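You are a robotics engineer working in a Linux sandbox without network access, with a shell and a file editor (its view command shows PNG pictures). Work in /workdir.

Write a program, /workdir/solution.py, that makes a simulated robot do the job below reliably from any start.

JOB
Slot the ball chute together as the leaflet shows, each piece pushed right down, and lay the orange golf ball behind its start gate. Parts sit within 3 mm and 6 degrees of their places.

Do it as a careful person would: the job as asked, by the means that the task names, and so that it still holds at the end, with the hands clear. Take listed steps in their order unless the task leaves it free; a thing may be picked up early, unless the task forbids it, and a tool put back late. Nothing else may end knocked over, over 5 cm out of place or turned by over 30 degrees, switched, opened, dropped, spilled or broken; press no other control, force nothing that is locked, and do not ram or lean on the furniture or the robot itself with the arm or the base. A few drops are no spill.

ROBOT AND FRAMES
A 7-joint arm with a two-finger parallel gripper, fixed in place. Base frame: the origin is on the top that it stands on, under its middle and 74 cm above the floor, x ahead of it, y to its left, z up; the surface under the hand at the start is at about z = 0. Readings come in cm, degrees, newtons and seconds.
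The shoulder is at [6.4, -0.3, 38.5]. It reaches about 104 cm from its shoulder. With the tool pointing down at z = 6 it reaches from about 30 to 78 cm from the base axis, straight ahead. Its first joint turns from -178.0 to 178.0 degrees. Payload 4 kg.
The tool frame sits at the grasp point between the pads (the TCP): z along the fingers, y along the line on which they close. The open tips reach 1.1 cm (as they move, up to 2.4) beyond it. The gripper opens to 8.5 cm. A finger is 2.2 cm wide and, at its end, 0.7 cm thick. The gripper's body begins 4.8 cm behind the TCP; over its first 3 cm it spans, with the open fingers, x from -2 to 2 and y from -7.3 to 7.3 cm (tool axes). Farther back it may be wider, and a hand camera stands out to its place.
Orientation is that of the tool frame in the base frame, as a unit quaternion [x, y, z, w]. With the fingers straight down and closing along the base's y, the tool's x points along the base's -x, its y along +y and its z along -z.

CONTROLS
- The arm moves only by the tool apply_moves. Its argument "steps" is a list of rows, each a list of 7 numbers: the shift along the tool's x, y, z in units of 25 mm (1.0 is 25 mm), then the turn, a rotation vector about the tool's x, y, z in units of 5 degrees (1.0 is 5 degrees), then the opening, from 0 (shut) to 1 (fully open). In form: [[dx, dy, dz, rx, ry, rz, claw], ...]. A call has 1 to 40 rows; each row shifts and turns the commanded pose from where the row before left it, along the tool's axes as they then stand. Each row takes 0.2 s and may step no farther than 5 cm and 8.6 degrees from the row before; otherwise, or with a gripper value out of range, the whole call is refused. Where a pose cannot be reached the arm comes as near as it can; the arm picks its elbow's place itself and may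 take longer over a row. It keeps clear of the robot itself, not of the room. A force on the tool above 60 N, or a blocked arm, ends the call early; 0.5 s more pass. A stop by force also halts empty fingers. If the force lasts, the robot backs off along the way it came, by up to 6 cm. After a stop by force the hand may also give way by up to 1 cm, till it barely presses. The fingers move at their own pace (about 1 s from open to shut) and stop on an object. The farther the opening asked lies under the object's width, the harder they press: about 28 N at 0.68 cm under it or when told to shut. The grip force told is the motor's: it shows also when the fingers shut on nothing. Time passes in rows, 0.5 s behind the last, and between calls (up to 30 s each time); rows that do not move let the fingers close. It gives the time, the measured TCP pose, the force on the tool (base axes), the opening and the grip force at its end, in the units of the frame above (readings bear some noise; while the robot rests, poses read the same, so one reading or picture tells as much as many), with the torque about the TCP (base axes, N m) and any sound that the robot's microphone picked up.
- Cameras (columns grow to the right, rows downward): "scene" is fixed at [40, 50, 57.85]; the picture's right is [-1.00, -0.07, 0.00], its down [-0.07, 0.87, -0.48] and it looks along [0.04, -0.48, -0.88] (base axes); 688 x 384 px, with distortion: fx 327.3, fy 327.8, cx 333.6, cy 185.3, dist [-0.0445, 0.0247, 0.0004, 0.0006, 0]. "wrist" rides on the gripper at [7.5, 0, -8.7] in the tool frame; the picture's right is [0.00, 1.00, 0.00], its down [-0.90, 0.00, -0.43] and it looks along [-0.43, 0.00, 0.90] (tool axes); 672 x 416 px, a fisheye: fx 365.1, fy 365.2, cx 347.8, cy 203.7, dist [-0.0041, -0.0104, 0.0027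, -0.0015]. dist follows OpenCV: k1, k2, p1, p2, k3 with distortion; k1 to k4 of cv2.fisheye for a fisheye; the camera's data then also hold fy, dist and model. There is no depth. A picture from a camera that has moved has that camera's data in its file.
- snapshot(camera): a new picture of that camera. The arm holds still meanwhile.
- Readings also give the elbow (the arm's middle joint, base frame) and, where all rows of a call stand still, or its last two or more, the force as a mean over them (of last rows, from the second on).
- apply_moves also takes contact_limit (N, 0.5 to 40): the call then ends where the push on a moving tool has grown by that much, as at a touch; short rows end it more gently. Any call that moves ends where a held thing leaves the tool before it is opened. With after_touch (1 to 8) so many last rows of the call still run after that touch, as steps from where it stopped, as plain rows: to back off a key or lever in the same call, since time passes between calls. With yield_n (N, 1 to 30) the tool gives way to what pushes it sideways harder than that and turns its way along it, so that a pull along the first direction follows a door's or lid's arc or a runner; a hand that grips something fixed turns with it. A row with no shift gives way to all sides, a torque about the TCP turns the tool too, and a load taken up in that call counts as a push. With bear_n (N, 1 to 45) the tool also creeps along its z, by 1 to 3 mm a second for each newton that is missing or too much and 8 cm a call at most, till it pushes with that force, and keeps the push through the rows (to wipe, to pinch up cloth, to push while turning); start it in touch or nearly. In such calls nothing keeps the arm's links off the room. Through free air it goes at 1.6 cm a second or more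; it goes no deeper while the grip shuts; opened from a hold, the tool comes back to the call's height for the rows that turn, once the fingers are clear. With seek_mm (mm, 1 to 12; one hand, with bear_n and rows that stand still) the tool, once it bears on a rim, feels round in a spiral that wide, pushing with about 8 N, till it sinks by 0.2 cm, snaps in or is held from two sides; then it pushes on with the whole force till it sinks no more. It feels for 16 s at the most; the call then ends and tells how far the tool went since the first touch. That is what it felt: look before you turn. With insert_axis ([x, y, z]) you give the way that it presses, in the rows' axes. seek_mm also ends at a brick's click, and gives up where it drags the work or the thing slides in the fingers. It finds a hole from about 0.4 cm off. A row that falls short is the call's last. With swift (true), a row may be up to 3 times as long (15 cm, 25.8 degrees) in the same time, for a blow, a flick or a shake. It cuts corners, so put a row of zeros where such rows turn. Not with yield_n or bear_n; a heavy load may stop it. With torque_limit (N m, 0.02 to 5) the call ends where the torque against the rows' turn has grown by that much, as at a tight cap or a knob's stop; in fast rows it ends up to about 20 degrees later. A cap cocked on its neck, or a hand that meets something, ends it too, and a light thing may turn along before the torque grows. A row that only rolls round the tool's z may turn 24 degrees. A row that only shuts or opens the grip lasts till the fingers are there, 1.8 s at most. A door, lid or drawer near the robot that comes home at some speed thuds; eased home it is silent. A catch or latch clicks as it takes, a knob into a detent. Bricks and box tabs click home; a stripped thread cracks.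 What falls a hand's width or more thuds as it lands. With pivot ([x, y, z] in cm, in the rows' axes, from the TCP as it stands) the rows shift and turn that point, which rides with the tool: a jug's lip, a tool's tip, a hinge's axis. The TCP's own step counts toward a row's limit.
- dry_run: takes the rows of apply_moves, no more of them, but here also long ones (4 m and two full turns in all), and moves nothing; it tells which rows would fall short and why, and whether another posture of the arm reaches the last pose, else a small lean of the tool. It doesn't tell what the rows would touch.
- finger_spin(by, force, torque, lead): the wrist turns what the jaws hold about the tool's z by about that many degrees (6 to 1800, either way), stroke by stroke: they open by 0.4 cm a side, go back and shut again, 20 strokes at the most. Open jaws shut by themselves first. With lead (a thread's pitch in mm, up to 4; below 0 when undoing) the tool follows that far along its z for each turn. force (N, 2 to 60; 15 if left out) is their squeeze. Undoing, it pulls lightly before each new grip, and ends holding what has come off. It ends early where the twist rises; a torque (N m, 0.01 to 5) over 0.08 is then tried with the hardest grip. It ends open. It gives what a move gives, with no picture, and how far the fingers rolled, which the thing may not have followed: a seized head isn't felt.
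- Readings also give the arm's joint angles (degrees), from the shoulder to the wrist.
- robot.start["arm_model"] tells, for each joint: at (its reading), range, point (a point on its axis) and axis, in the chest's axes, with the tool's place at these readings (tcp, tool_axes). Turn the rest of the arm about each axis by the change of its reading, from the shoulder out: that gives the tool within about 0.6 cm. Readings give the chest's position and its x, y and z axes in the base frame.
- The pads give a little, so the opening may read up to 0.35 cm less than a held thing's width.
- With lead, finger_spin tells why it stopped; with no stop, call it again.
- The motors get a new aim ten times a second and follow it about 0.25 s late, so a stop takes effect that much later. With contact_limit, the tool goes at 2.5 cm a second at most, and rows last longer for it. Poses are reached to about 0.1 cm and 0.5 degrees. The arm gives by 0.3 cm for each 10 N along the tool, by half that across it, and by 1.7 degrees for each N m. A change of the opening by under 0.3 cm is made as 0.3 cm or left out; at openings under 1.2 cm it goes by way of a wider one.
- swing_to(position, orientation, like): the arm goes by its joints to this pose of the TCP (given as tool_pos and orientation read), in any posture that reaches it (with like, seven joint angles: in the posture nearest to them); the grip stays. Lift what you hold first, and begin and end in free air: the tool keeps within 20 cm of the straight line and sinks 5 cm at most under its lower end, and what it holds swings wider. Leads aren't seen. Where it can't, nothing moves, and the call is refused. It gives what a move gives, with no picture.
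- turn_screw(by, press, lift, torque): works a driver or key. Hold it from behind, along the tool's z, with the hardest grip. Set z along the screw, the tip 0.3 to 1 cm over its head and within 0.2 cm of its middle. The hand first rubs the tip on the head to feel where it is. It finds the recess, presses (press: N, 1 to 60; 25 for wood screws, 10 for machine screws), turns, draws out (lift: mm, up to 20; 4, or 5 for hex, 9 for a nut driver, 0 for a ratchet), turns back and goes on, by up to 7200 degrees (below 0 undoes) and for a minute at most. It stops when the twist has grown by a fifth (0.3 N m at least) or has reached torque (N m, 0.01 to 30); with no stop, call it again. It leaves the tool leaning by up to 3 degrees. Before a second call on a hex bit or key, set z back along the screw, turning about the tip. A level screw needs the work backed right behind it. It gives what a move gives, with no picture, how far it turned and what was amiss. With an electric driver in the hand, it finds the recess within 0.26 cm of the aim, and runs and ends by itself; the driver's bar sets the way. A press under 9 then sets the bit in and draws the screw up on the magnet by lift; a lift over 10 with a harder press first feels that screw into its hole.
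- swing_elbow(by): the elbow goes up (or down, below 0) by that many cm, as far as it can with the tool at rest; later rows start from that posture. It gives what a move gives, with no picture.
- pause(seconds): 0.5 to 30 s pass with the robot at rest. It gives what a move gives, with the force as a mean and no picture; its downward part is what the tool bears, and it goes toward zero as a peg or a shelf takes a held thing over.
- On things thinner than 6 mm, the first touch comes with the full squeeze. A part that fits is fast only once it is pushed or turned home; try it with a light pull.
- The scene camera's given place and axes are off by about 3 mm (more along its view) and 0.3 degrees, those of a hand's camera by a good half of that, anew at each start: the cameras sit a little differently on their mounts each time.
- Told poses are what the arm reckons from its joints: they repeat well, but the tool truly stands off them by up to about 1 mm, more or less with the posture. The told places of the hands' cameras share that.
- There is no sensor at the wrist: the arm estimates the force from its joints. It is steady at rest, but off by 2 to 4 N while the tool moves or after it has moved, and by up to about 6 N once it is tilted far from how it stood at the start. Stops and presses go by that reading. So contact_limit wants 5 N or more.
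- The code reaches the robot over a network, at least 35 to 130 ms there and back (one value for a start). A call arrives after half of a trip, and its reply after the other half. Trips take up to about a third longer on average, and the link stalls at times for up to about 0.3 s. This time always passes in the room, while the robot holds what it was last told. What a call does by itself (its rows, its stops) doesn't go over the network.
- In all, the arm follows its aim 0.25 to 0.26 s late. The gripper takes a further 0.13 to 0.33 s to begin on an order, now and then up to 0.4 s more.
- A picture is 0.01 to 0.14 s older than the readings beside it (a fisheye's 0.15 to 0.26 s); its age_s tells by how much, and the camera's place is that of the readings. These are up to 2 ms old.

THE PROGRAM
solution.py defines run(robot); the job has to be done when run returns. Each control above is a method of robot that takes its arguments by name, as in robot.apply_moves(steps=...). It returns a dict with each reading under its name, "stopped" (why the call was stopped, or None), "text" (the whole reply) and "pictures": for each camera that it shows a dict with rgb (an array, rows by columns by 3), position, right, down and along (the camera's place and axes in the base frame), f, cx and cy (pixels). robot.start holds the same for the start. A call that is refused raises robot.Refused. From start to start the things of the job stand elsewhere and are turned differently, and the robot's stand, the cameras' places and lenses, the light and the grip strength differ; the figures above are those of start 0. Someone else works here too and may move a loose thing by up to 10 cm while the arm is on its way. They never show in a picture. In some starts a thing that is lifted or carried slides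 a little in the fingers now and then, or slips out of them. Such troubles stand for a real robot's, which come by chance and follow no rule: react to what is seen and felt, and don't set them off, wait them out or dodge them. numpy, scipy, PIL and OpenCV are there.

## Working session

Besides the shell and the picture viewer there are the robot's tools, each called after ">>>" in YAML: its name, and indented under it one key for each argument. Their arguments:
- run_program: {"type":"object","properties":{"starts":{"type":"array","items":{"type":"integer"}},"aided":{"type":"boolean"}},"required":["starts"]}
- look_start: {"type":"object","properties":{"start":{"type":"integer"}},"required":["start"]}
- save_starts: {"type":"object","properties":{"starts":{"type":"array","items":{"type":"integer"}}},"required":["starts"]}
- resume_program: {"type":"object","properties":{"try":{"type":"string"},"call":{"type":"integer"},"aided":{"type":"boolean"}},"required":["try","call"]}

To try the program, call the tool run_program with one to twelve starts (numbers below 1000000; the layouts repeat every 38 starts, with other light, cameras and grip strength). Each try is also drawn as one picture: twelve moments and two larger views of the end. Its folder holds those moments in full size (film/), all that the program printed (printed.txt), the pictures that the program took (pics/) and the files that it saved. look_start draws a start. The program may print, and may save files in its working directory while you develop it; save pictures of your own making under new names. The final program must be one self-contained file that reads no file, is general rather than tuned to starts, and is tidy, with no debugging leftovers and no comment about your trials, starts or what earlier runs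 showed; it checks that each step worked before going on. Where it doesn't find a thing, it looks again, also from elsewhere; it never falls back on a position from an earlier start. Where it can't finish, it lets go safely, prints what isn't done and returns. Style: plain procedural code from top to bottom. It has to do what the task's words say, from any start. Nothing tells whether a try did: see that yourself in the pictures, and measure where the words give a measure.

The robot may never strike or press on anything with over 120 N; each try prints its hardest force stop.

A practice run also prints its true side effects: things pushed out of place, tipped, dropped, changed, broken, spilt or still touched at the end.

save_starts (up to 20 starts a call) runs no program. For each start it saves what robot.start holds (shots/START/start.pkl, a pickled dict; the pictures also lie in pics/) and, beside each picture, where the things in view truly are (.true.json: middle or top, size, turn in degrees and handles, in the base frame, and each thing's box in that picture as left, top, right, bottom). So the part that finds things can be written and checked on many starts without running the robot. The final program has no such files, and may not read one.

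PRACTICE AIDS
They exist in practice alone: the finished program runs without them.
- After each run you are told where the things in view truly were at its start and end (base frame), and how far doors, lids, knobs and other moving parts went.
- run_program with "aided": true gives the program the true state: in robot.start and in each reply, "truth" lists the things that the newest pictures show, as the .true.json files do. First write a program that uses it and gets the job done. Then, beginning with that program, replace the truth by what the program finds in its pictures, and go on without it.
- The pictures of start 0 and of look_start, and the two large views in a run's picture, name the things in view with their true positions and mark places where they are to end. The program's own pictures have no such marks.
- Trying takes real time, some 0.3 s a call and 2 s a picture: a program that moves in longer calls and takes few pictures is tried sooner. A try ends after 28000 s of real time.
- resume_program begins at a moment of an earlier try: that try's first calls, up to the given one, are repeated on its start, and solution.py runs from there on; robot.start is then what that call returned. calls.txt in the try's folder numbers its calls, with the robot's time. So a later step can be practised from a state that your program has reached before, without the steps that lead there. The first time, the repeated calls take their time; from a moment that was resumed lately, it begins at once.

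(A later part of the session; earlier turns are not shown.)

```bash
cd /workdir && ls && wc -l src/*.py && cat build.sh tr.sh && cat src/a_geometry.py src/b_vision.py
```

```text
__pycache__
build.sh
dev
pics
runs
shots
solution.py
src
start0
t1.py
t2.py
t3.py
t4.py
tr.sh
  240 src/a_geometry.py
  202 src/b_vision.py
  181 src/c_search.py
  158 src/d_motion.py
  138 src/e_plan.py
  315 src/f_job.py
 1234 total
#!/bin/bash
cd /workdir; cat src/*.py "$@" > solution.py; python -m py_compile solution.py && wc -l solution.py
#!/bin/bash
# usage: tr.sh run [grep pattern]
sed 's/true tilt/t/; s/  */ /g; s/\[ /[/g; s/\([ \[-]\)0\./\1./g; s/stopped in row//; s/the force on the tool changed by as much as was asked; the commanded pose now lies on the row.s line, as far along as the tool got/touch/' /workdir/runs/$1/trace.txt | grep -E "${2:-.}" | cut -c1-${3:-170}
"""Slots the ball chute together and lays the golf ball behind its start gate.

Lengths are in cm and angles in degrees. A pose is a 4 x 4 matrix in the robot's base frame.
"""
import contextlib
import functools
import itertools

import cv2
import numpy as np
from scipy.spatial.transform import Rotation

inv, norm = np.linalg.inv, np.linalg.norm
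X, Y, Z = np.eye(3)


# ---------------------------------------------------------------- poses

def shift(x, y, z):
    pose = np.eye(4)
    pose[:3, 3] = x, y, z
    return pose


def turn(axis, degrees):
    pose = np.eye(4)
    pose[:3, :3] = Rotation.from_rotvec(np.radians(degrees) * np.asarray(axis, float)).as_matrix()
    return pose


def raised(pose, height):
    return shift(0, 0, height) @ pose


def turned_about(pose, point, axis, degrees):
    return shift(*point) @ turn(axis, degrees) @ shift(*-point) @ pose


def placed(pose, points):
    return np.asarray(points, float) @ pose[:3, :3].T + pose[:3, 3]


def turn_between(first, second):
    """The rotation vector, in base axes, that leads from the first pose to the second."""
    return np.degrees(Rotation.from_matrix(second[:3, :3] @ first[:3, :3].T).as_rotvec())


def unit(vectors):
    return vectors / (norm(vectors, axis=-1, keepdims=True) + 1e-12)


def heading(vector):
    return np.degrees(np.arctan2(vector[1], vector[0]))


def wrapped(degrees):
    return (degrees + 180) % 360 - 180


# ---------------------------------------------------------------- the kit's shapes

CELL = 0.05


def rectangle(x, y, length, width):
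    return [(x + i * length / 2, y + j * width / 2) for i, j in ((-1, -1), (1, -1), (1, 1), (-1, 1))]


def mirrored(half):
    return half + [(-x, y) for x, y in reversed(half)]


def slot(x, mouth_in, floor, mouth_out, way):
    """A chamfered slot at x, for an outline that runs along +x (way 1) or -x (way -1)."""
    lead = 0.4 * np.sign(floor - mouth_in)
    return [(x - 0.53 * way, mouth_in), (x - 0.33 * way, mouth_in + lead), (x - 0.33 * way, floor),
            (x + 0.33 * way, floor), (x + 0.33 * way, mouth_out + lead), (x + 0.53 * way, mouth_out)]


def chevron(x):
    return [(x + 0.21, 0), (x - 1.52, 1.3), (x - 1.68, 1.1), (x - 0.21, 0), (x - 1.68, -1.1), (x - 1.52, -1.3)]


def ring_edges(ring, z, face, hole):
    """Short pieces of a ring's edges, each as its two ends and the normals of its face and wall."""
    ring = np.array([(x, y, z) for x, y in ring])
    if (cv2.contourArea(ring[:, :2].astype(np.float32), True) > 0) == hole:
        ring = ring[::-1]
    edges = []
    for a, b in zip(ring, np.roll(ring, -1, 0)):
        length, along = norm(b - a), unit(b - a)
        if length > 0.55:
            cuts = np.linspace(0.15, length - 0.15, int(np.ceil(length / 1.1)) + 1)
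            edges += [(a + s * along, a + t * along, face * Z, np.cross(along, Z)) for s, t in zip(cuts, cuts[1:])]
    return edges


def make_shape(slabs, marks=()):
    """A shape of slabs (rings, low z, high z), outline first; marks are printed on the first slab."""
    edges, fields = [], []
    for rings, low, high in slabs:
        corner = np.min(rings[0], 0) - 2
        inside = np.zeros(((np.max(rings[0], 0) + 2 - corner) / CELL).astype(int)[::-1], np.uint8)
        for k, ring in enumerate(rings):
            edges += ring_edges(ring, high, 1, k > 0) + ring_edges(ring, low, -1, k > 0)
            cv2.fillPoly(inside, [np.round((np.array(ring) - corner) / CELL).astype(np.int32)], int(k == 0))
        field = cv2.distanceTransform(1 - inside, cv2.DIST_L2, 5) - cv2.distanceTransform(inside, cv2.DIST_L2, 5)
        fields.append((corner, (field + 0.5) * CELL, low, high))
    printed = [edge[:3] + (Z,) for ring in marks for edge in ring_edges(ring, slabs[0][2], 1, True)]
    return {"slabs": slabs, "fields": fields, "edges": np.array(edges + printed),
            "middle": np.append(np.min(slabs[0][0][0], 0) + np.max(slabs[0][0][0], 0), 0) / 2}


def field_at(corner, field, points):
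    cell = np.clip(np.round((points[..., :2] - corner) / CELL).astype(int), 0, np.array(field.shape[::-1]) - 1)
    return field[cell[..., 1], cell[..., 0]]


def distance_to(name, pose, points):
    """How far points lie outside a thing (below 0: inside); exact only within 2 cm."""
    local = placed(inv(pose), points)
    if name == "ball":
        return norm(local, axis=-1) - BALL_RADIUS
    nearest = np.inf
    for corner, field, low, high in SHAPES[name]["fields"]:
        across = np.maximum(low - local[..., 2], local[..., 2] - high)
        nearest = np.minimum(nearest, np.maximum(field_at(corner, field, local), across))
    return nearest


CARD = 0.6
SLOPE = 20.0
BALL_RADIUS = 2.135
SIDE_Y = 2.85
BOARD_TOP = 0.6
BASE_THICKNESS = 1.8

# Upright pieces have x across, y up and z through the card; the bed has x downhill from its hole.
TALL_BRACE = mirrored([(1.8, -1.1), (2.0, -0.7), (2.0, 0), (4.6, 0), (4.6, 7.22), *slot(SIDE_Y, 7.22, 3.62, 7.22, -1),
                       (1.0, 7.22), (1.0, 10.0), (0.8, 10.4)])
SHORT_BRACE = mirrored([(1.0, -1.1), (1.2, -0.7), (1.2, 0), (4.6, 0), (4.6, 3.02), *slot(SIDE_Y, 3.02, 1.52, 3.02, -1)])
GATE = mirrored([(3.2, 1.44), (3.2, 0.4), (3.4, 0), (4.6, 0), (4.6, 4.4), (3.4, 5.8)])
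SIDE = [(-11, 0), *slot(-8.5, 0, 3.62, 0, 1), *slot(3, 0, 1.52, 0, 1), (11.5, 0), (11.5, 2.4),
        *slot(-0.78, 6.68, 5.63, 7.06, -1), (-11, 10.59)]
BED = [rectangle(9.45, 0, 23.7, 4.5), rectangle(0, 0, 0.95, 2.1)]

# The work board's rack slots: x, y and length.
RACK_SLOTS = [(-9, -9, 4.08), (-3, -9, 2.48), (3, -9, 9.28), (-18.5, 0, 22.6), (-23.5, 0, 22.6)]
SLOT_RINGS = [rectangle(x, y, 0.68, length) for x, y, length in RACK_SLOTS]
SLOT_FLOOR = 1.0

SHAPES = {
    "board": make_shape([([rectangle(0, 0, 54, 30)], 0, BOARD_TOP),
                         ([rectangle(0, -9, 24, 10.4)] + SLOT_RINGS[:3], BOARD_TOP, 2.2),
                         ([rectangle(-21, 0, 10, 25)] + SLOT_RINGS[3:], BOARD_TOP, 2.6),
                         ([rectangle(21.5, -6, 7, 1.2)], BOARD_TOP, 2.0),
                         ([rectangle(21.5, 7, 7, 1.2)], BOARD_TOP, 2.0)]),
    "base": make_shape([([rectangle(0, 0, 27, 10.4), rectangle(-8.5, 0, 0.68, 4.08), rectangle(3, 0, 0.68, 2.48)],
                         -BASE_THICKNESS, 0)], [rectangle(12.4, 0, 0.8, 10.4)]),
    "bed": make_shape([(BED, -CARD / 2, CARD / 2)], [chevron(x) for x in (10.8, 14.63, 18.47)]),
    "tall brace": make_shape([([TALL_BRACE], -CARD / 2, CARD / 2)]),
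    "short brace": make_shape([([SHORT_BRACE], -CARD / 2, CARD / 2)]),
    "first side": make_shape([([SIDE], -CARD / 2, CARD / 2)]),
    "second side": make_shape([([SIDE], -CARD / 2, CARD / 2)]),
    "gate": make_shape([([GATE], -CARD / 2, CARD / 2)]),
}


def middle_of(name, pose):
    return pose[:3, 3] if name == "ball" else placed(pose, SHAPES[name]["middle"])


def points_of(name):
    if name == "ball":
        return BALL_RADIUS * unit(box_points(np.array([(-1, -1, -1), (1, 1, 1)]), 0.7))
    return SHAPES[name]["edges"][:, :2].reshape(-1, 3)


ALONG = turn(X, 90)
ACROSS = turn(Z, -90) @ ALONG

# Where the leaflet puts the pieces, in its order, from the middle of the base's top (x toward the red line).
SEATS = {"tall brace": shift(-8.5, 0, 0) @ ACROSS,
         "short brace": shift(3, 0, 0) @ ACROSS,
         "bed": shift(-8.5, 0, 7.65) @ turn(Y, SLOPE),
         "first side": shift(0, SIDE_Y, 0) @ ALONG,
         "second side": shift(0, -SIDE_Y, 0) @ ALONG,
         "gate": shift(-0.78, 0, 4.2) @ ACROSS}
BALL_SEAT = shift(-3.2, 0, 8.31)

# How the work board's racks and battens hold the pieces.
RACKED = {"tall brace": shift(-9, -9, 2.2) @ ACROSS,
          "short brace": shift(-3, -9, 2.2) @ ACROSS,
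          "bed": shift(21.5, 9.45, 2.3) @ turn(Z, -90),
          "first side": shift(-18.5, 0.25, 1.0) @ ACROSS,
          "second side": shift(-23.5, 0.25, 1.0) @ ACROSS,
          "gate": shift(3, -9, 1.0) @ ACROSS}


# ---------------------------------------------------------------- the hand's shape

FULL_OPENING = 8.53


def tip_reach(opening):
    """How far the finger tips stand beyond the TCP; they swing on a parallel linkage."""
    return np.sqrt(5.71 ** 2 - (opening / 2 - 0.49) ** 2) - 3.25


def finger_boxes(opening):
    """Pairs of opposite corners, in the tool frame, of boxes round the fingers."""
    y, tip = opening / 2, tip_reach(opening)
    boxes = np.array([[(-1.1, y, tip - 3.8), (1.1, y + 0.75, tip)],
                      [(-0.8, y, tip - 3.8), (0.8, y + 1.4, tip - 0.7)],
                      [(-1.5, y, tip - 5.6), (1.5, y + 2.9, tip - 3.7)],
                      [(-1.9, y + 0.3, -5.0), (1.9, y / 2 + 5.1, tip - 4.7)]])
    return np.concatenate([boxes, boxes * (1, -1, 1)])


# The palm, the wrist and the housings and cameras on it.
BODY_BOXES = np.array([[(-2, -7.3, -9.5), (2, 7.3, -4.8)], [(-3.9, -3.9, -36), (3.9, 3.9, -9.3)],
                       [(-5.7, -2.2, -12.5), (-3, 2.2, -8)], [(4, -2, -12.5), (10.4, 2, -8.2)],
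                       [(4, -4.6, -16.5), (8.5, 4.6, -13.5)]])


def box_points(box, spacing):
    ticks = [np.linspace(low, high, int(np.ceil(abs(high - low) / spacing)) + 1) for low, high in box.T]
    grid = np.stack(np.meshgrid(*ticks), -1).reshape(-1, 3)
    return grid[np.isclose(grid[:, None], box).any((1, 2))]


@functools.cache
def hand_points(opening):
    """Points on the hand in the tool frame, and the room that each should have; the tips may touch."""
    spacings = (0.6, 0.8, 1.2, 1.6) * 2
    points = np.vstack([box_points(*pair) for pair in zip(finger_boxes(opening), spacings)]
                       + [box_points(box, 2.2) for box in BODY_BOXES])
    return points, np.minimum(0.1 * (tip_reach(opening) - points[:, 2]) - 0.08, 1.0)


# ---------------------------------------------------------------- pictures

def make_view(picture, tool=None, opening=None):
    """A picture made ready for measuring. The tool's pose and opening are given for the wrist camera."""
    camera = shift(*picture["position"])
    axes = np.array([picture["right"], picture["down"], picture["along"]]).T
    camera[:3, :3] = Rotation.from_matrix(axes).as_matrix()
    image = cv2.GaussianBlur(np.asarray(picture["rgb"], np.float32), (0, 0), 0.6)
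    view = {"lens": picture, "camera": camera, "tool": tool, "image": image * 180 / np.percentile(image, 95)}
    covered = np.ones(image.shape[:2], np.uint8)
    covered[1:-1, 1:-1] = 0
    if tool is not None:
        for box in finger_boxes(opening):
            corners = np.stack(np.meshgrid(*box.T), -1).reshape(-1, 3)
            pixels = lens_pixels(picture, placed(inv(camera) @ tool, corners))
            cv2.fillConvexPoly(covered, cv2.convexHull(pixels.astype(np.int32)), 1)
    view["free"] = 1 - cv2.dilate(covered, np.ones((11, 11), np.uint8))
    return view


def lens_pixels(lens, points):
    """Pixels of points that are given in the camera's own axes."""
    x, y, z = np.moveaxis(points, -1, 0)
    k = [float(term) for term in lens["dist"]]
    if lens["model"] == "fisheye":
        radius = np.hypot(x, y) + 1e-9
        angle = np.arctan2(radius, z)
        s = np.minimum(angle, 1.3) ** 2
        scale = angle * (1 + s * (k[0] + s * (k[1] + s * (k[2] + s * k[3])))) / radius
        u, v = x * scale, y * scale
    else:
        x, y = x / np.maximum(z, 1), y / np.maximum(z, 1)
        s = np.minimum(x * x + y * y, 3)
        scale = 1 + s * (k[0] + s * (k[1] + s * k[4]))
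        u = x * scale + 2 * k[2] * x * y + k[3] * (s + 2 * x * x)
        v = y * scale + 2 * k[3] * x * y + k[2] * (s + 2 * y * y)
    return np.stack([lens["f"] * u + lens["cx"], lens["fy"] * v + lens["cy"]], -1)


def camera_of(job, view):
    """The camera's pose, with the wrist camera's measured mounting error taken out."""
    return view["camera"] if view["tool"] is None else view["camera"] @ job["mount"]


def pixels_of(job, view, points):
    return lens_pixels(view["lens"], placed(inv(camera_of(job, view)), points))


def rays_of(view, pixels):
    """Lines of sight through pixels, in the camera's own axes, with z = 1."""
    lens = view["lens"]
    matrix = np.array([[lens["f"], 0, lens["cx"]], [0, lens["fy"], lens["cy"]], [0, 0, 1]], float)
    undistort = cv2.fisheye.undistortPoints if lens["model"] == "fisheye" else cv2.undistortPoints
    flat = undistort(np.array(pixels, float).reshape(-1, 1, 2), matrix, np.array(lens["dist"], float))[:, 0]
    return np.column_stack([flat, np.ones(len(flat))])


def sample(image, pixels):
    """The image's values at an array of pixels; 0 outside it."""
    flat = np.clip(pixels, -9, 9999).reshape(-1, 2).astype(np.float32)
    padded = np.pad(flat, ((0, 1024 - len(flat) % 1024), (0, 0))).reshape(-1, 1024, 2)
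    values = cv2.remap(image, padded, None, cv2.INTER_LINEAR)
    return values.reshape(-1, *image.shape[2:])[:len(flat)].reshape(pixels.shape[:-1] + image.shape[2:])


def hidden_by(name, pose, points, eye, margin):
    """Which points a thing, grown by the margin, hides from the eye."""
    points, eye = placed(inv(pose), points), placed(inv(pose), eye)
    toward, far = unit(eye - points), norm(eye - points, axis=1)
    if name == "ball":
        nearest = np.maximum(-(points * toward).sum(1), 0)
        return norm(points + toward * nearest[:, None], axis=1) < BALL_RADIUS + margin
    hidden = np.zeros(len(points), bool)
    for corner, field, low, high in SHAPES[name]["fields"]:
        ends = [np.clip((z - points[:, 2]) / (toward[:, 2] + 1e-9), 0.25, far) for z in (low - margin / 2, high + margin / 2)]
        line = points + toward * np.linspace(*ends, 16)[..., None]
        hidden |= (ends[0] != ends[1]) & (field_at(corner, field, line) < margin).any(0)
    return hidden


def in_sight(job, view, name, pose, points):
    """Which points of a thing are in the picture, with no finger or known thing before them."""
    seen = sample(view["free"], pixels_of(job, view, points)) > 0
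    eye = camera_of(job, view)[:3, 3]
    for other, place in {**job["poses"], name: pose}.items():
        seen[seen] = ~hidden_by(other, place, points[seen], eye, -0.05 if other == name else 0.12)
    return seen


# ---------------------------------------------------------------- fitting shapes to edges

def ball_outline(eye):
    """The ball's outline, as short edges, for an eye at that place from its middle."""
    share = BALL_RADIUS / max(norm(eye), 3)
    rim = Rotation.from_rotvec(np.linspace(0, 2 * np.pi, 49)[:, None] * unit(eye)).apply(unit(np.cross(eye, (1, 2, 0.1))))
    rim = BALL_RADIUS * (np.sqrt(1 - share ** 2) * rim + share * unit(eye))
    return np.stack([rim[:-1], rim[1:]], 1)


def visible_edges(job, view, name, pose):
    """The ends, in the thing's own frame, of those of its edges that the view should show."""
    eye = placed(inv(pose), camera_of(job, view)[:3, 3])
    if name == "ball":
        edges = ball_outline(eye)
    else:
        edges = SHAPES[name]["edges"]
        toward = unit(eye - edges[:, 0])
        face, wall = (edges[:, 2] * toward).sum(1), (edges[:, 3] * toward).sum(1)
        edges = edges[(face > 0.15) | ((name in SEATS) & (wall > 0.3) & (face < 0.03)), :2]
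    return edges[in_sight(job, view, name, pose, placed(pose, edges.mean(1)))]


def measure_edges(job, view, ends, radius):
    """For each edge: its normal in the picture, the way in pixels to the edge found there, and its contrast."""
    share = np.linspace(0, 1, 7)[:, None]
    pixels = pixels_of(job, view, ends[:, :1] * (1 - share) + ends[:, 1:] * share)
    normal = unit(pixels[:, -1] - pixels[:, 0])[:, ::-1] * (1, -1)
    steps = np.arange(-radius - 1, radius + 1.1, 0.5)
    profile = sample(view["image"], pixels[:, :, None] + normal[:, None, None] * steps[:, None]).mean(1)
    slope = norm(profile[:, 2:] - profile[:, :-2], axis=-1)
    before, peak, after = slope[:, :-2], slope[:, 1:-1], slope[:, 2:]
    merit = np.sqrt(peak) * ((peak >= before) & (peak > after)) * np.exp(-(steps[2:-2] / radius) ** 2)
    best = np.arange(len(ends)), merit.argmax(1)
    fine = 0.25 * (after - before)[best] / np.maximum((2 * peak - before - after)[best], 1e-6)
    return normal, steps[2:-2][best[1]] + np.clip(fine, -0.25, 0.25), peak[best] * (merit[best] > 0)


def edge_equations(job, view, pose, edges, radius):
    """Weighted rows that tie the edges' misses to small moves of the thing and of the camera."""
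    camera = camera_of(job, view)
    ends = placed(pose, edges)
    normal, miss, contrast = measure_edges(job, view, ends, radius)
    points = ends.mean(1)
    local = placed(inv(camera), points)
    moved = lens_pixels(view["lens"], local[:, None] + 0.01 * np.eye(3)) - lens_pixels(view["lens"], local)[:, None]
    rate = (moved * normal[:, None]).sum(-1) / 0.01
    base_rate = rate @ camera[:3, :3].T
    of_thing = np.hstack([base_rate, np.radians(np.cross(points - pose[:3, 3], base_rate))])
    of_camera = -np.hstack([rate, np.radians(np.cross(local, rate))])
    weight = np.clip((contrast - 3) / 12, 0, 1) / np.sqrt(1 + (4 * miss / radius) ** 2)
    return of_thing * weight[:, None], of_camera * weight[:, None], miss * weight


def nudged(pose, step):
    return shift(*step[:3]) @ turned_about(pose, pose[:3, 3], step[3:], 1)


def fit_pose(job, views, name, pose, spread, axes=np.eye(4), radii=(6, 4, 3, 2, 2)):
    """Draws a thing's pose onto the edges in the views. spread: the doubt in its shift and turn along the axes."""
    prior, total = np.kron(np.eye(2), axes[:3, :3].T) / np.array(spread)[:, None], np.zeros(6)
    for k, radius in enumerate(radii):
        if k % 2 == 0:
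            edges = [visible_edges(job, view, name, pose) for view in views]
        rows, misses = [prior], [-prior @ total]
        for view, seen in zip(views, edges):
            of_thing, _, miss = edge_equations(job, view, pose, seen, radius)
            rows.append(of_thing)
            misses.append(miss)
        step = np.linalg.lstsq(np.vstack(rows), np.concatenate(misses), rcond=None)[0]
        pose, total = nudged(pose, step), total + step
    return pose


def edges_found(job, views, name, pose):
    """For each edge that the views should show, whether there is one just where this pose puts it."""
    found = []
    for view in views:
        _, miss, contrast = measure_edges(job, view, placed(pose, visible_edges(job, view, name, pose)), 4)
        found += list((abs(miss) < 1.2) & (contrast > 5))
    return found


def support(job, views, name, pose):
    found = edges_found(job, views, name, pose)
    return sum(found) / max(len(found), 12)


FREE = (1.0, 1.0, 1.0, 8.0, 8.0, 8.0)
LEVEL = (0.5, 0.5, 0.1, 0.01, 0.01, 2.0)
SLIDING = (0.2, 0.2, 0.005, 0.005, 0.005, 1.0)


def calibrate_mount(job, views):
    """Fits the board, the base and the wrist camera's mounting error to views from several sides."""
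    spread = np.array(LEVEL + LEVEL + (0.2, 0.2, 0.3, 0.3, 0.3, 0.3))
    total = np.zeros(18)
    for radius in (8, 6, 4, 3, 2, 2):
        rows, misses = [np.diag(1 / spread)], [-total / spread]
        for view in views:
            for k, name in enumerate(("board", "base")):
                pose = job["poses"][name]
                of_thing, of_camera, miss = edge_equations(job, view, pose, visible_edges(job, view, name, pose), radius)
                rows.append(np.hstack([of_thing * (k == 0), of_thing * (k == 1), of_camera]))
                misses.append(miss)
        step = np.linalg.lstsq(np.vstack(rows), np.concatenate(misses), rcond=None)[0]
        total += step
        job["poses"]["board"] = nudged(job["poses"]["board"], step[:6])
        job["poses"]["base"] = nudged(job["poses"]["base"], step[6:12])
        job["mount"] = job["mount"] @ nudged(np.eye(4), step[12:])
    job["poses"]["board"][2, 3] = job["poses"]["base"][2, 3] - BASE_THICKNESS - BOARD_TOP
```

```bash
cd /workdir && cat src/c_search.py src/d_motion.py
```

```text
# ---------------------------------------------------------------- searching for shapes

RANDOM = np.random.default_rng(0)


def edge_distances(job, view, sought):
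    """For eight directions, each pixel's distance to an edge that runs that way and belongs to no other known thing."""
    slopes = np.stack([cv2.Sobel(view["image"], cv2.CV_32F, *order) for order in ((1, 0), (0, 1))])
    dx, dy = np.take_along_axis(slopes, norm(slopes, axis=0).argmax(-1)[None, ..., None], -1)[..., 0]
    edges = cv2.Canny(dx.astype(np.int16), dy.astype(np.int16), 22, 45, L2gradient=True) * view["free"]
    for name, pose in job["poses"].items():
        if name != sought:
            lines = pixels_of(job, view, placed(pose, visible_edges(job, view, name, pose)))
            cv2.polylines(edges, list(np.round(lines).astype(np.int32)), False, 0, 6 if name in SEATS else 3)
    direction = np.degrees(np.arctan2(dx, -dy))
    others = [(edges == 0) | (abs(wrapped(2 * direction - 45 * k)) > 40) for k in range(8)]
    return np.array([cv2.distanceTransform(other.astype(np.uint8), cv2.DIST_L2, 3) for other in others])


def edge_scores(job, view, distances, name, poses, tolerance):
    """How well a thing's outline meets the view's edges in each of many poses; clutter counts for little."""
    edges = SHAPES[name]["edges"]
    edges = edges[edges[:, 2, 2] > 0, :2]
    ends = edges[::1 + len(edges) // 60].reshape(-1, 3).astype(np.float32)
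    local = (inv(camera_of(job, view)) @ poses).astype(np.float32)
    if name in SEATS:
        from_behind = (local[:, :3, 2] * local[:, :3, 3]).sum(1) > 0
        local[from_behind, :3, 3] -= CARD * local[from_behind, :3, 2]
    reach = 1 + tolerance * view["lens"]["f"] / np.median(norm(local[:, :3, 3], axis=1))
    nearness = np.maximum(1 - distances / reach, 0)
    nearness = np.array([near - 0.7 * cv2.blur(near, (int(6 * reach),) * 2) for near in nearness]) * view["free"]
    scores = []
    for some in np.array_split(local, 1 + len(local) // 500):
        pixels = lens_pixels(view["lens"], ends @ some[:, :3, :3].transpose(0, 2, 1) + some[:, None, :3, 3])
        along = pixels[:, 1::2] - pixels[:, ::2]
        way = np.round(np.arctan2(along[..., 1], along[..., 0]) * 8 / np.pi).astype(int) % 8
        cell = np.clip(pixels[:, ::2] + along / 2 + 0.5, 0, np.array(view["free"].shape[::-1]) - 1).astype(int)
        scores.append(nearness[way, cell[..., 1], cell[..., 0]].mean(1))
    return np.concatenate(scores)


def poses_from(steps):
    """Poses from rows of a shift and a rotation vector."""
    poses = np.tile(np.eye(4), (len(steps), 1, 1))
    poses[:, :3, :3] = Rotation.from_rotvec(np.radians(steps[:, 3:])).as_matrix()
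    poses[:, :3, 3] = steps[:, :3]
    return poses


def shaken(poses, pivot, spread, axes):
    """Each pose shifted and turned at random about a point of the thing; spread is along the given axes."""
    steps = RANDOM.normal(size=(len(poses), 6)) * spread
    moves = poses_from((steps.reshape(-1, 3) @ axes[:3, :3].T).reshape(-1, 6))
    pivots = poses[:, :3, :3] @ pivot + poses[:, :3, 3]
    moves[:, :3, 3] += pivots - (moves[:, :3, :3] @ pivots[..., None])[..., 0]
    return moves @ poses


def climb(rate, guesses, pivot, spread, axes):
    """Improves the most promising guesses in ever finer steps; rate(poses, fineness) scores them. Best first."""
    poses, scores = guesses, rate(guesses, 1.5)
    for share, size in ((1, 1.2), (0.7, 0.9), (0.4, 0.7), (0.2, 0.5), (0.1, 0.35), (0.05, 0.25), (0, 0.15), (0, 0.1)):
        poses = poses[np.argsort(-scores)[:12 + int(share * len(guesses) / 250)]]
        trials = shaken(np.repeat(poses, 40, 0), pivot, size * np.array(spread), axes)
        trials[::40] = poses
        scores = rate(trials, size).reshape(-1, 40)
        poses, scores = trials[40 * np.arange(len(poses)) + scores.argmax(1)], scores.max(1)
    return poses[np.argsort(-scores)]


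def search_poses(job, views, name, guesses, spread, axes=np.eye(4)):
    distances = [edge_distances(job, view, name) for view in views]

    def rate(poses, tolerance):
        return sum(edge_scores(job, *pair, name, poses, tolerance) for pair in zip(views, distances))

    return climb(rate, guesses, SHAPES[name]["middle"], spread, axes)


def best_fit(job, views, name, poses, spread, axes=np.eye(4)):
    """Fits each of the poses and gives the one that most edges bear out."""
    fitted = [fit_pose(job, views, name, pose, spread, axes) for pose in poses]
    return max(fitted, key=lambda pose: sum(found - 0.45 for found in edges_found(job, views, name, pose)))


def find_level(job, views, name, centre, radius):
    """Searches for a thing that stands level at the centre's height, within the radius round it."""
    count = 20000 + int(25 * radius ** 2)
    guesses = poses_from(RANDOM.uniform(-1, 1, (count, 6)) * (radius, radius, 0, 0, 0, 180) + (*centre, 0, 0, 0))
    return best_fit(job, views, name, search_poses(job, views, name, guesses, (0.7, 0.7, 0, 0, 0, 2.5)), LEVEL)


def find_piece(job, views, name, centre):
    """Searches round the centre for a piece that lies or leans anyhow."""
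    count = 200000
    tilt = np.where(RANDOM.random(count) < 0.4, RANDOM.normal(0, 8, count), RANDOM.uniform(0, 90, count))
    angles = [RANDOM.uniform(0, 360, count), tilt + RANDOM.choice((0, 180), count), RANDOM.uniform(0, 360, count)]
    guesses = np.tile(np.eye(4), (count, 1, 1))
    guesses[:, :3, :3] = Rotation.from_euler("zxz", np.transpose(angles), degrees=True).as_matrix()
    guesses[:, :2, 3] = centre[:2] + RANDOM.normal(0, 10, (count, 2)) - guesses[:, :2, :3] @ SHAPES[name]["middle"]
    ground = RANDOM.choice((0.4, 2.3, 4, 6), count, p=(0.45, 0.45, 0.06, 0.04))
    guesses[:, 2, 3] = ground - (guesses[:, 2, :3] @ points_of(name)[::9].T).min(1)
    return best_fit(job, views, name, search_poses(job, views, name, guesses, (0.6, 0.6, 0.4, 7, 7, 5)), FREE)


def find_ball(job, views, centre):
    """Tries each orange patch as the ball, at the distance that its size tells."""
    guesses = [shift(*centre)]
    for view in views:
        hue, saturation, value = cv2.split(cv2.cvtColor(view["image"], cv2.COLOR_RGB2HSV))
        orange = ((hue > 12) & (hue < 37) & (saturation > 0.62) & (value > 50)).astype(np.uint8)
        for patch in cv2.findContours(orange, cv2.RETR_EXTERNAL, cv2.CHAIN_APPROX_NONE)[0]:
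            rim = patch[sample(view["free"], patch) > 0]
            if cv2.contourArea(patch) > 150 and len(rim) > 25:
                rays = unit(rays_of(view, rim))
                cones = np.linalg.pinv(RANDOM.choice(rays, (200, 3))).sum(2)
                angles = np.arccos(np.clip(rays @ unit(cones).T, -1, 1))
                widths = np.arccos(np.clip(1 / norm(cones, axis=1), 0, 0.9999))
                best = (abs(angles - widths) < 0.003).sum(0).argmax()
                guesses.append(shift(*placed(camera_of(job, view), unit(cones[best]) * BALL_RADIUS / np.sin(widths[best]))))
    return best_fit(job, views, "ball", guesses, (1, 1, 1, 0.01, 0.01, 0.01))


# ---------------------------------------------------------------- how a thing sits in the fingers

def flute_image(view, blur):
    """The fine pattern down the picture's columns, with the shading taken out."""
    light = np.log(view["image"].mean(2) + 20)
    return cv2.GaussianBlur(light, (1, 0), 0, sigmaY=blur) - cv2.GaussianBlur(light, (1, 0), 0, sigmaY=3 + 2 * blur)


def rim_points(job, view, name, pose):
    """Points across a pinched piece's cut edge, in its own frame, for each picture row that shows that edge."""
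    ring = np.array(SHAPES[name]["slabs"][0][0][0])
    line = np.vstack([np.linspace(a, b, int(norm(b - a) / 0.02) + 1) for a, b in zip(ring, np.roll(ring, -1, 0))])
    line = np.column_stack([line, np.zeros(len(line))])
    toward = unit(placed(inv(pose), camera_of(job, view)[:3, 3]) - line)
    sight = line[:, None] + toward[:, None] * np.arange(0.3, 12, 0.1)[:, None]
    line = line[(distance_to(name, np.eye(4), sight) > 0).all(1)]
    rows, first = np.unique(np.round(pixels_of(job, view, placed(pose, line))[:, 1]), return_index=True)
    line = line[first[(rows > 0) & (rows < len(view["image"]))][4:-4]]
    return (line[:, None] + np.linspace(-0.22, 0.22, 5)[:, None] * Z).reshape(-1, 3)


def match_flutes(job, view, held):
    """Follows a pinched piece, which the camera sees edge on, by the pattern of its corrugated edge."""
    before = held["first view"]
    points = rim_points(job, before, held["name"], before["tool"] @ held["first place"])

    def patterns(shown, places, size):
        local = (inv(camera_of(job, shown)) @ shown["tool"] @ places).astype(np.float32)
        some = points[::1 if size < 0.5 else 3].astype(np.float32)
        pixels = lens_pixels(shown["lens"], some @ local[:, :3, :3].transpose(0, 2, 1) + local[:, None, :3, 3])
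        return unit(np.tanh(8 * sample(flute_image(shown, 0.6 + size), pixels)))

    def rate(places, size):
        return patterns(view, places, size) @ patterns(before, held["first place"][None], size)[0]

    pivot = placed(inv(held["place"]), Z)
    for count, slid, spread in ((300, 0, (0.05, 0, 0.05, 0, 0.3, 0)), (25000, 1, (0.8, 0, 1.2, 0, 6, 0))):
        guesses = shaken(np.tile(shift(0, 0, slid) @ held["place"], (count, 1, 1)), pivot, spread, np.eye(4))
        best = climb(rate, guesses, pivot, (0.12, 0.02, 0.15, 0, 1.0, 0), np.eye(4))[:1]
        likeness = rate(best, 0.1)[0]
        if likeness > 0.75:
            break
    return best[0], likeness


def match_outline(job, view, held):
    """Follows a thing that is held by its rim, so that the camera sees its face."""
    name, tool, spread = held["name"], view["tool"], (1, 0.1, 1, 5, 8, 0.5)
    pose = fit_pose(job, [view], name, tool @ held["place"], spread, tool)
    if name == "ball":
        pose[:3, 3] = find_ball(job, [view], pose[:3, 3])[:3, 3]
    else:
        guesses = shaken(np.tile(pose, (15000, 1, 1)), placed(inv(held["place"]), Z), (0.8, 0, 0.8, 5, 12, 0), tool)
        poses = search_poses(job, [view], name, guesses, (0.3, 0, 0.3, 2, 3, 0), tool)
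        pose = best_fit(job, [view], name, [pose, *poses[:6]], spread, tool)
    return inv(tool) @ pose, support(job, [view], name, pose)


# ---------------------------------------------------------------- reach and room

SHOULDER = np.array([6.0, 0.0, 38.5])
UPPER_ARM, FOREARM, WRIST_TO_TCP = 42.1, 31.4, 30.95
SHORTEST_REACH, LONGEST_REACH = 28.0, 72.3
DOWN = turn(X, 180)


def wrist_of(tool):
    """With the elbow up: the wrist's distance from the shoulder, its bend and its roll."""
    span = tool[:3, 3] - WRIST_TO_TCP * tool[:3, 2] - SHOULDER
    reach = norm(span)
    angle = np.arccos(np.clip((reach ** 2 + FOREARM ** 2 - UPPER_ARM ** 2) / (2 * reach * FOREARM), -1, 1))
    forearm = (np.cos(angle) * span / reach + np.sin(angle) * unit(span * span[2] - Z * reach ** 2)) @ tool[:3, :3]
    return reach, np.degrees(np.arccos(np.clip(forearm[2], -1, 1))), heading(forearm)


def lean_of(tool):
    """The rotation vector that takes the tool's z from straight down to where it points."""
    return unit(np.array([tool[1, 2], -tool[0, 2], 0])) * np.degrees(np.arccos(np.clip(-tool[2, 2], -1, 1)))


def strain(tool):
    """How awkward a pose is for the arm; infinite where it is out of reach."""
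    lean = norm(lean_of(tool))
    reach, bend, roll = wrist_of(tool)
    if lean > 62 or not SHORTEST_REACH < reach < LONGEST_REACH or bend > 112 or abs(roll) > 170:
        return np.inf
    return (lean / 35) ** 2 + (roll / 150) ** 4 + max(25 - bend, 0) / 10


def within_reach(tool):
    """The pose, leaning and if need be shifted as far as the arm's length asks."""
    outward = unit((tool[:3, 3] - SHOULDER) * (1, 1, 0)) * (1 if wrist_of(tool)[0] > SHORTEST_REACH else -1)
    for _ in range(120):
        if SHORTEST_REACH < wrist_of(tool)[0] < LONGEST_REACH:
            break
        if tool[:3, 2] @ outward < 0.6:
            tool = turned_about(tool, tool[:3, 3], np.cross(outward, Z), 1)
        else:
            tool = shift(*-outward) @ tool
    return tool


def room_at(job, points, ignored=None):
    """How far points are from the table, the known things and the leaflet, which stands behind the board."""
    room = points[..., 2].copy()
    for name, pose in job["poses"].items():
        if name != ignored:
            near = points[..., 2] < placed(pose, points_of(name))[:, 2].max() + 3
            room[near] = np.minimum(room[near], distance_to(name, pose, points[near]))
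        if name == "board":
            x, y, z = np.moveaxis(placed(inv(pose), points), -1, 0)
            room = np.minimum(room, np.max([15.5 + 0.3 * z - y, z - 27, abs(x) - 27], 0))
    return room


def hand_room(job, tools, opening, ignored=None):
    """The least room that the hand has to spare in any of these poses."""
    points, needed = hand_points(round(opening, 1))
    return (room_at(job, np.array([placed(tool, points) for tool in tools]), ignored) - needed).min()


# ---------------------------------------------------------------- moving

def tool_pose(job):
    pose = shift(*job["reading"]["tool_pos"])
    pose[:3, :3] = Rotation.from_quat(job["reading"]["orientation"]).as_matrix()
    return pose


def rows_through(job, poses, step, spin):
    """Rows that lead from the commanded pose through these poses, none longer than step or spin."""
    rows, start = [], job["aim"]
    for end in poses:
        way, rotation = end[:3, 3] - start[:3, 3], turn_between(start, end)
        count = int(max(1, np.ceil(norm(way) / step), np.ceil(norm(rotation) / spin)))
        for k in range(count):
            axes = (turn(rotation, k / count) @ start)[:3, :3]
            rows.append([*(way @ axes / count / 2.5), *(rotation @ axes / count / 5), job["opening"] / FULL_OPENING])
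        start = end
    return np.array(rows).tolist()


def move(job, poses, step=4.0, **limits):
    """Moves the tool through the poses. False if it was stopped on the way; raises if it lost what it held."""
    rows = rows_through(job, poses, step, min(8.0, 10 * step))
    for first in range(0, len(rows), 40):
        job["reading"] = job["robot"].apply_moves(steps=rows[first:first + 40], **limits)
        if job["reading"]["stopped"]:
            break
    stopped, held = job["reading"]["stopped"], job["held"]
    job["aim"] = tool_pose(job) if stopped else poses[-1]
    if held:
        job["poses"][held["name"]] = tool_pose(job) @ held["place"]
        if "left the tool" in (stopped or "") or job["reading"]["opening"] < held["least opening"]:
            job["held"] = None
            raise RuntimeError("it slipped out of the fingers")
    return not stopped


def set_fingers(job, opening):
    job["opening"] = opening
    move(job, [job["aim"]] * 2)


def settle(job, target, point=(0, 0, 0)):
    """Corrects the aim until a point that rides with the tool is right over its place."""
    for _ in range(6):
        miss = (placed(target, point) - placed(tool_pose(job), point)) * (1, 1, 0)
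        if not 0.025 < norm(miss) < 0.5:
            break
        move(job, [shift(*0.7 * miss) @ job["aim"]])


def crossing(start, end, way_round):
    """Poses along a straight way from start to end; way_round adds whole turns about the vertical."""
    leans = np.array([lean_of(start), lean_of(end)])
    first, last = (heading((turn(lean, -1) @ pose)[:3, 0]) for lean, pose in zip(leans, (start, end)))
    swing = wrapped(last - first) + 360 * way_round
    count = int(max(norm(end[:3, 3] - start[:3, 3]) / 3, (abs(swing) + norm(leans[1] - leans[0])) / 7.5)) + 2
    return [within_reach(shift(*start[:3, 3] * (1 - s) + end[:3, 3] * s) @ turn((1 - s, s) @ leans, 1)
                         @ turn(Z, first + s * swing) @ DOWN) for s in np.linspace(0, 1, count)]


def way_is_clear(job, poses):
    held = job["held"]
    if not held:
        return hand_room(job, poses, FULL_OPENING) > 0.8
    load = np.array([placed(pose @ held["place"], points_of(held["name"])) for pose in poses])
    return min(hand_room(job, poses, job["opening"], held["name"]), room_at(job, load, held["name"]).min() - 1) > 0.8


def travel(job, target):
    """Goes up as far as needed to pass everything, across, and down to the target."""
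    start = job["aim"]

    def over(height, way_round):
        return crossing(raised(start, height - start[2, 3]), raised(target, height - target[2, 3]), way_round)

    def worst_roll(way_round):
        rolls = [job["reading"]["joint angles"][6]] + [wrist_of(pose)[2] for pose in over(20, way_round)]
        return abs(np.unwrap(rolls, period=360)[-1])

    lowest = max(start[2, 3], target[2, 3])
    for way_round in sorted((0, -1, 1), key=worst_roll)[:2]:
        for height in np.arange(lowest, max(lowest + 1, 45), 2):
            way = over(height, way_round)
            if way_is_clear(job, way):
                break
        rows = rows_through(job, way[::1 + len(way) // 12] + [way[-1], target], 100, 180)
        if "would fall short" not in job["robot"].dry_run(steps=rows):
            if not move(job, way + [target]):
                raise RuntimeError("the arm was stopped on its way")
            return
    raise RuntimeError("the arm can't get there")
```

```bash
cd /workdir && cat src/e_plan.py
```

```text
# ---------------------------------------------------------------- choosing grips

APPROACH = 5.0
PINCH_OPENING = 2.5

# Where the pads may pinch a piece's faces: x, y and the turn of the hand that suits the spot best.
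PINCH_SPOTS = {"tall brace": [(0, 6.4, 0)], "short brace": [(0, 1.7, 0)], "gate": [(0, 3.6, 0)],
               "first side": [(-3.6, 7.58, -SLOPE)], "second side": [(-3.6, 7.58, -SLOPE)]}

# Where they may span a piece from edge to edge: x, y, the direction in which they close and the width there.
SIDE_SPANS = [(x, (13.17 - 0.728 * x) / 4.06, 80, (13.17 - 0.728 * x) / 2.06 + 0.15) for x in (1.5, 5.5, 8.5)]
SPAN_SPOTS = {"tall brace": [(0, 8.9, 0, 2.0), (3.9, 3.61, 90, 7.22), (-3.9, 3.61, 90, 7.22)],
              "short brace": [(0, 0.96, 90, 4.12), (3.7, 1.51, 90, 3.02), (-3.7, 1.51, 90, 3.02)],
              "gate": [(x, 3.62, 90, 4.36) for x in (0, 1.4, -1.4)],
              "bed": [(x, 0, 90, 4.5) for x in (6, 9, 13, 18)],
              "first side": SIDE_SPANS, "second side": SIDE_SPANS}


def make_grip(tool, width, pinch, cost):
    return {"tool": tool, "width": width, "pinch": pinch, "cost": cost,
            "open": PINCH_OPENING if pinch else min(width + 1.2, FULL_OPENING)}


def grips_of(name):
    """The ways to hold a thing, each with the tool's pose in the thing's own frame."""
    if name == "ball":
        return [make_grip(turn(Z, yaw) @ DOWN @ turn(Y, pitch) @ turn(X, roll) @ shift(0, 0, -1.45), 2 * BALL_RADIUS, False, 0)
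                for yaw, pitch, roll in itertools.product(range(0, 360, 45), (0, 20, -20), (0, 15, -15))]
    grips = []
    for (x, y, best), angle, flip in itertools.product(PINCH_SPOTS.get(name, ()), range(-90, 91, 10), (0, 180)):
        tool = shift(x, y, 0) @ turn(Z, best + angle) @ turn(X, 90) @ turn(Z, flip) @ shift(0, 0, -1.4)
        grips.append(make_grip(tool, CARD, True, abs(angle) / 30))
    rolls = (0, 4, -4, 8, -8, 12, -12, 15, -15) if name == "bed" else (0,)
    for rank, (x, y, direction, width) in enumerate(SPAN_SPOTS[name]):
        for face, flip, pitch, roll, depth in itertools.product((0, 180), (0, 180), (0, 20, -20, 35, -35, 45, -45, 55, -55),
                                                                rolls, (0.25, 0.9)):
            back = tip_reach(width) - (depth - 1.1 * abs(np.sin(np.radians(pitch)))) / np.cos(np.radians(pitch))
            tool = shift(x, y, 0) @ turn(Z, direction - 90 + flip) @ turn(X, face + roll) @ turn(Y, pitch) @ shift(0, 0, -back)
            grips.append(make_grip(tool, width, False, 0.3 * rank + abs(roll) / 5 + 2 * (0.9 - depth)))
    return grips


def twins_of(name):
    """The turns after which a thing looks the same."""
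    if name == "ball":
        return [turn(Y, pitch) @ turn(Z, yaw) for pitch in (0, -SLOPE, SLOPE) for yaw in range(0, 360, 45)]
    return [np.eye(4), turn(Y, 180)] if name in ("tall brace", "short brace", "gate") else [np.eye(4)]


def goals_of(name):
    """The places in the chute at which to let a thing go, as (what carries it, its pose on that, the kind of place)."""
    seat = shift(-0.35, 0, 0.6) @ BALL_SEAT if name == "ball" else SEATS[name]
    return [("base", seat @ twin, "seat") for twin in twins_of(name)]


def slot_places(name):
    """The ways in which a piece can stand in the racks' slots: on an end or upright."""
    poses = []
    if "brace" in name:
        poses += [RACKED[name] @ twin for twin in twins_of(name)]
    if "side" in name:
        poses.append(RACKED[name] @ shift(0.6, 0.8, 0) @ turn(Z, 4.2))
    for angle, flip in itertools.product((0, 90, -90) if name == "gate" else (90, -90), (0, 180)):
        turned = turn(Y, flip) @ turn(Z, angle)
        x, y, _ = placed(turned, points_of(name)).T
        foot = x[y < y.min() + 1.7]
        if foot.min() < middle_of(name, turned)[0] < foot.max():
            for slot_x, slot_y, length in RACK_SLOTS:
                play = (length - np.ptp(foot)) / 2 - 0.4
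                for along in () if play < 0 else (0,) if play < 2 else (-play, 0, play):
                    poses.append(shift(slot_x, slot_y + along, SLOT_FLOOR) @ ACROSS
                                 @ shift(-(foot.min() + foot.max()) / 2, -y.min(), 0) @ turned)
    return [("board", pose, "slot") for pose in poses]


def flat_places(name):
    """The ways in which a piece can lie on the battens, on a rack or on the base."""
    if name == "bed" or "side" in name:
        spots, yaws = [("board", 21.5, 0.5, 2.0), ("board", -21, 0, 2.6), ("board", -5, -10, 2.2)], range(0, 360, 90)
    else:
        spots, yaws = [("base", 3, 0, 0), ("board", -5, -9, 2.2), ("board", -21, -6, 2.6)], range(0, 360, 45)
    return [(carrier, shift(x, y, z + CARD / 2) @ turn(Z, yaw) @ turn(X, face) @ shift(*-SHAPES[name]["middle"]), "flat")
            for (carrier, x, y, z), yaw, face in itertools.product(spots, yaws, (0, 180))]


def stopovers_of(job, name):
    """The free places where a piece can be put down to be gripped anew."""
    free = []
    for carrier, pose, kind in [] if name == "ball" else slot_places(name) + flat_places(name):
        points = placed(job["poses"][carrier] @ pose, points_of(name))
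        others = [other for other in job["poses"] if other not in (name, carrier, "board")]
        if all(distance_to(other, job["poses"][other], points).min() > 0.4 for other in others):
            free.append((carrier, pose, kind))
    return free


def grip_cost(job, name, pose, grip):
    """How good a grip is for taking a thing from this pose or leaving it there; infinite if it won't do."""
    tool = pose @ grip["tool"]
    if tool[2, 2] > -0.4:
        return np.inf
    cost = strain(tool) + 2 * sum(norm(tool - failed) < 0.7 for failed in job["failed"])
    if cost == np.inf:
        return cost
    scene = {"poses": {**job["poses"], name: pose}}
    near = tool @ shift(0, 0, -APPROACH)
    if hand_room(scene, [tool], grip["open"]) < 0:
        return np.inf
    if hand_room(scene, [raised(tool, height) for height in (0, 2, 5)], grip["width"], name) < 0:
        return np.inf
    way = [tool @ shift(0, 0, -APPROACH / 2)] + [raised(near, height) for height in (0, 3, 7)]
    return cost if hand_room(scene, way, grip["open"]) >= 0 else np.inf


def plan_move(job, name):
    """The grip and the place for the first move on the easiest way to bring a thing to its seat."""
    grips, goals = grips_of(name), goals_of(name)

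    def costs_at(places):
        poses = [job["poses"][carrier] @ pose for carrier, pose, _ in places]
        return np.reshape([grip_cost(job, name, pose, grip) for pose in poses for grip in grips], (-1, len(grips)))

    effort = np.array([3 + grip["cost"] for grip in grips])
    taking = effort + [grip_cost(job, name, job["poses"][name], grip) for grip in grips]
    places, costs = goals, costs_at(goals)
    if (taking + costs).min() > 11:
        others = stopovers_of(job, name)
        places, costs = goals + others, np.vstack([costs, costs_at(others)])
    remaining = np.where(np.arange(len(places)) < len(goals), 0, np.inf)
    for _ in range(3):
        remaining = np.minimum(remaining, (costs + effort + (costs + remaining[:, None]).min(0)).min(1))
    totals = taking + costs + remaining[:, None]
    if totals.min() == np.inf:
        raise RuntimeError("the hand can't get hold of it where it lies")
    place, grip = np.unravel_index(totals.argmin(), totals.shape)
    return grips[grip], places[place]
```

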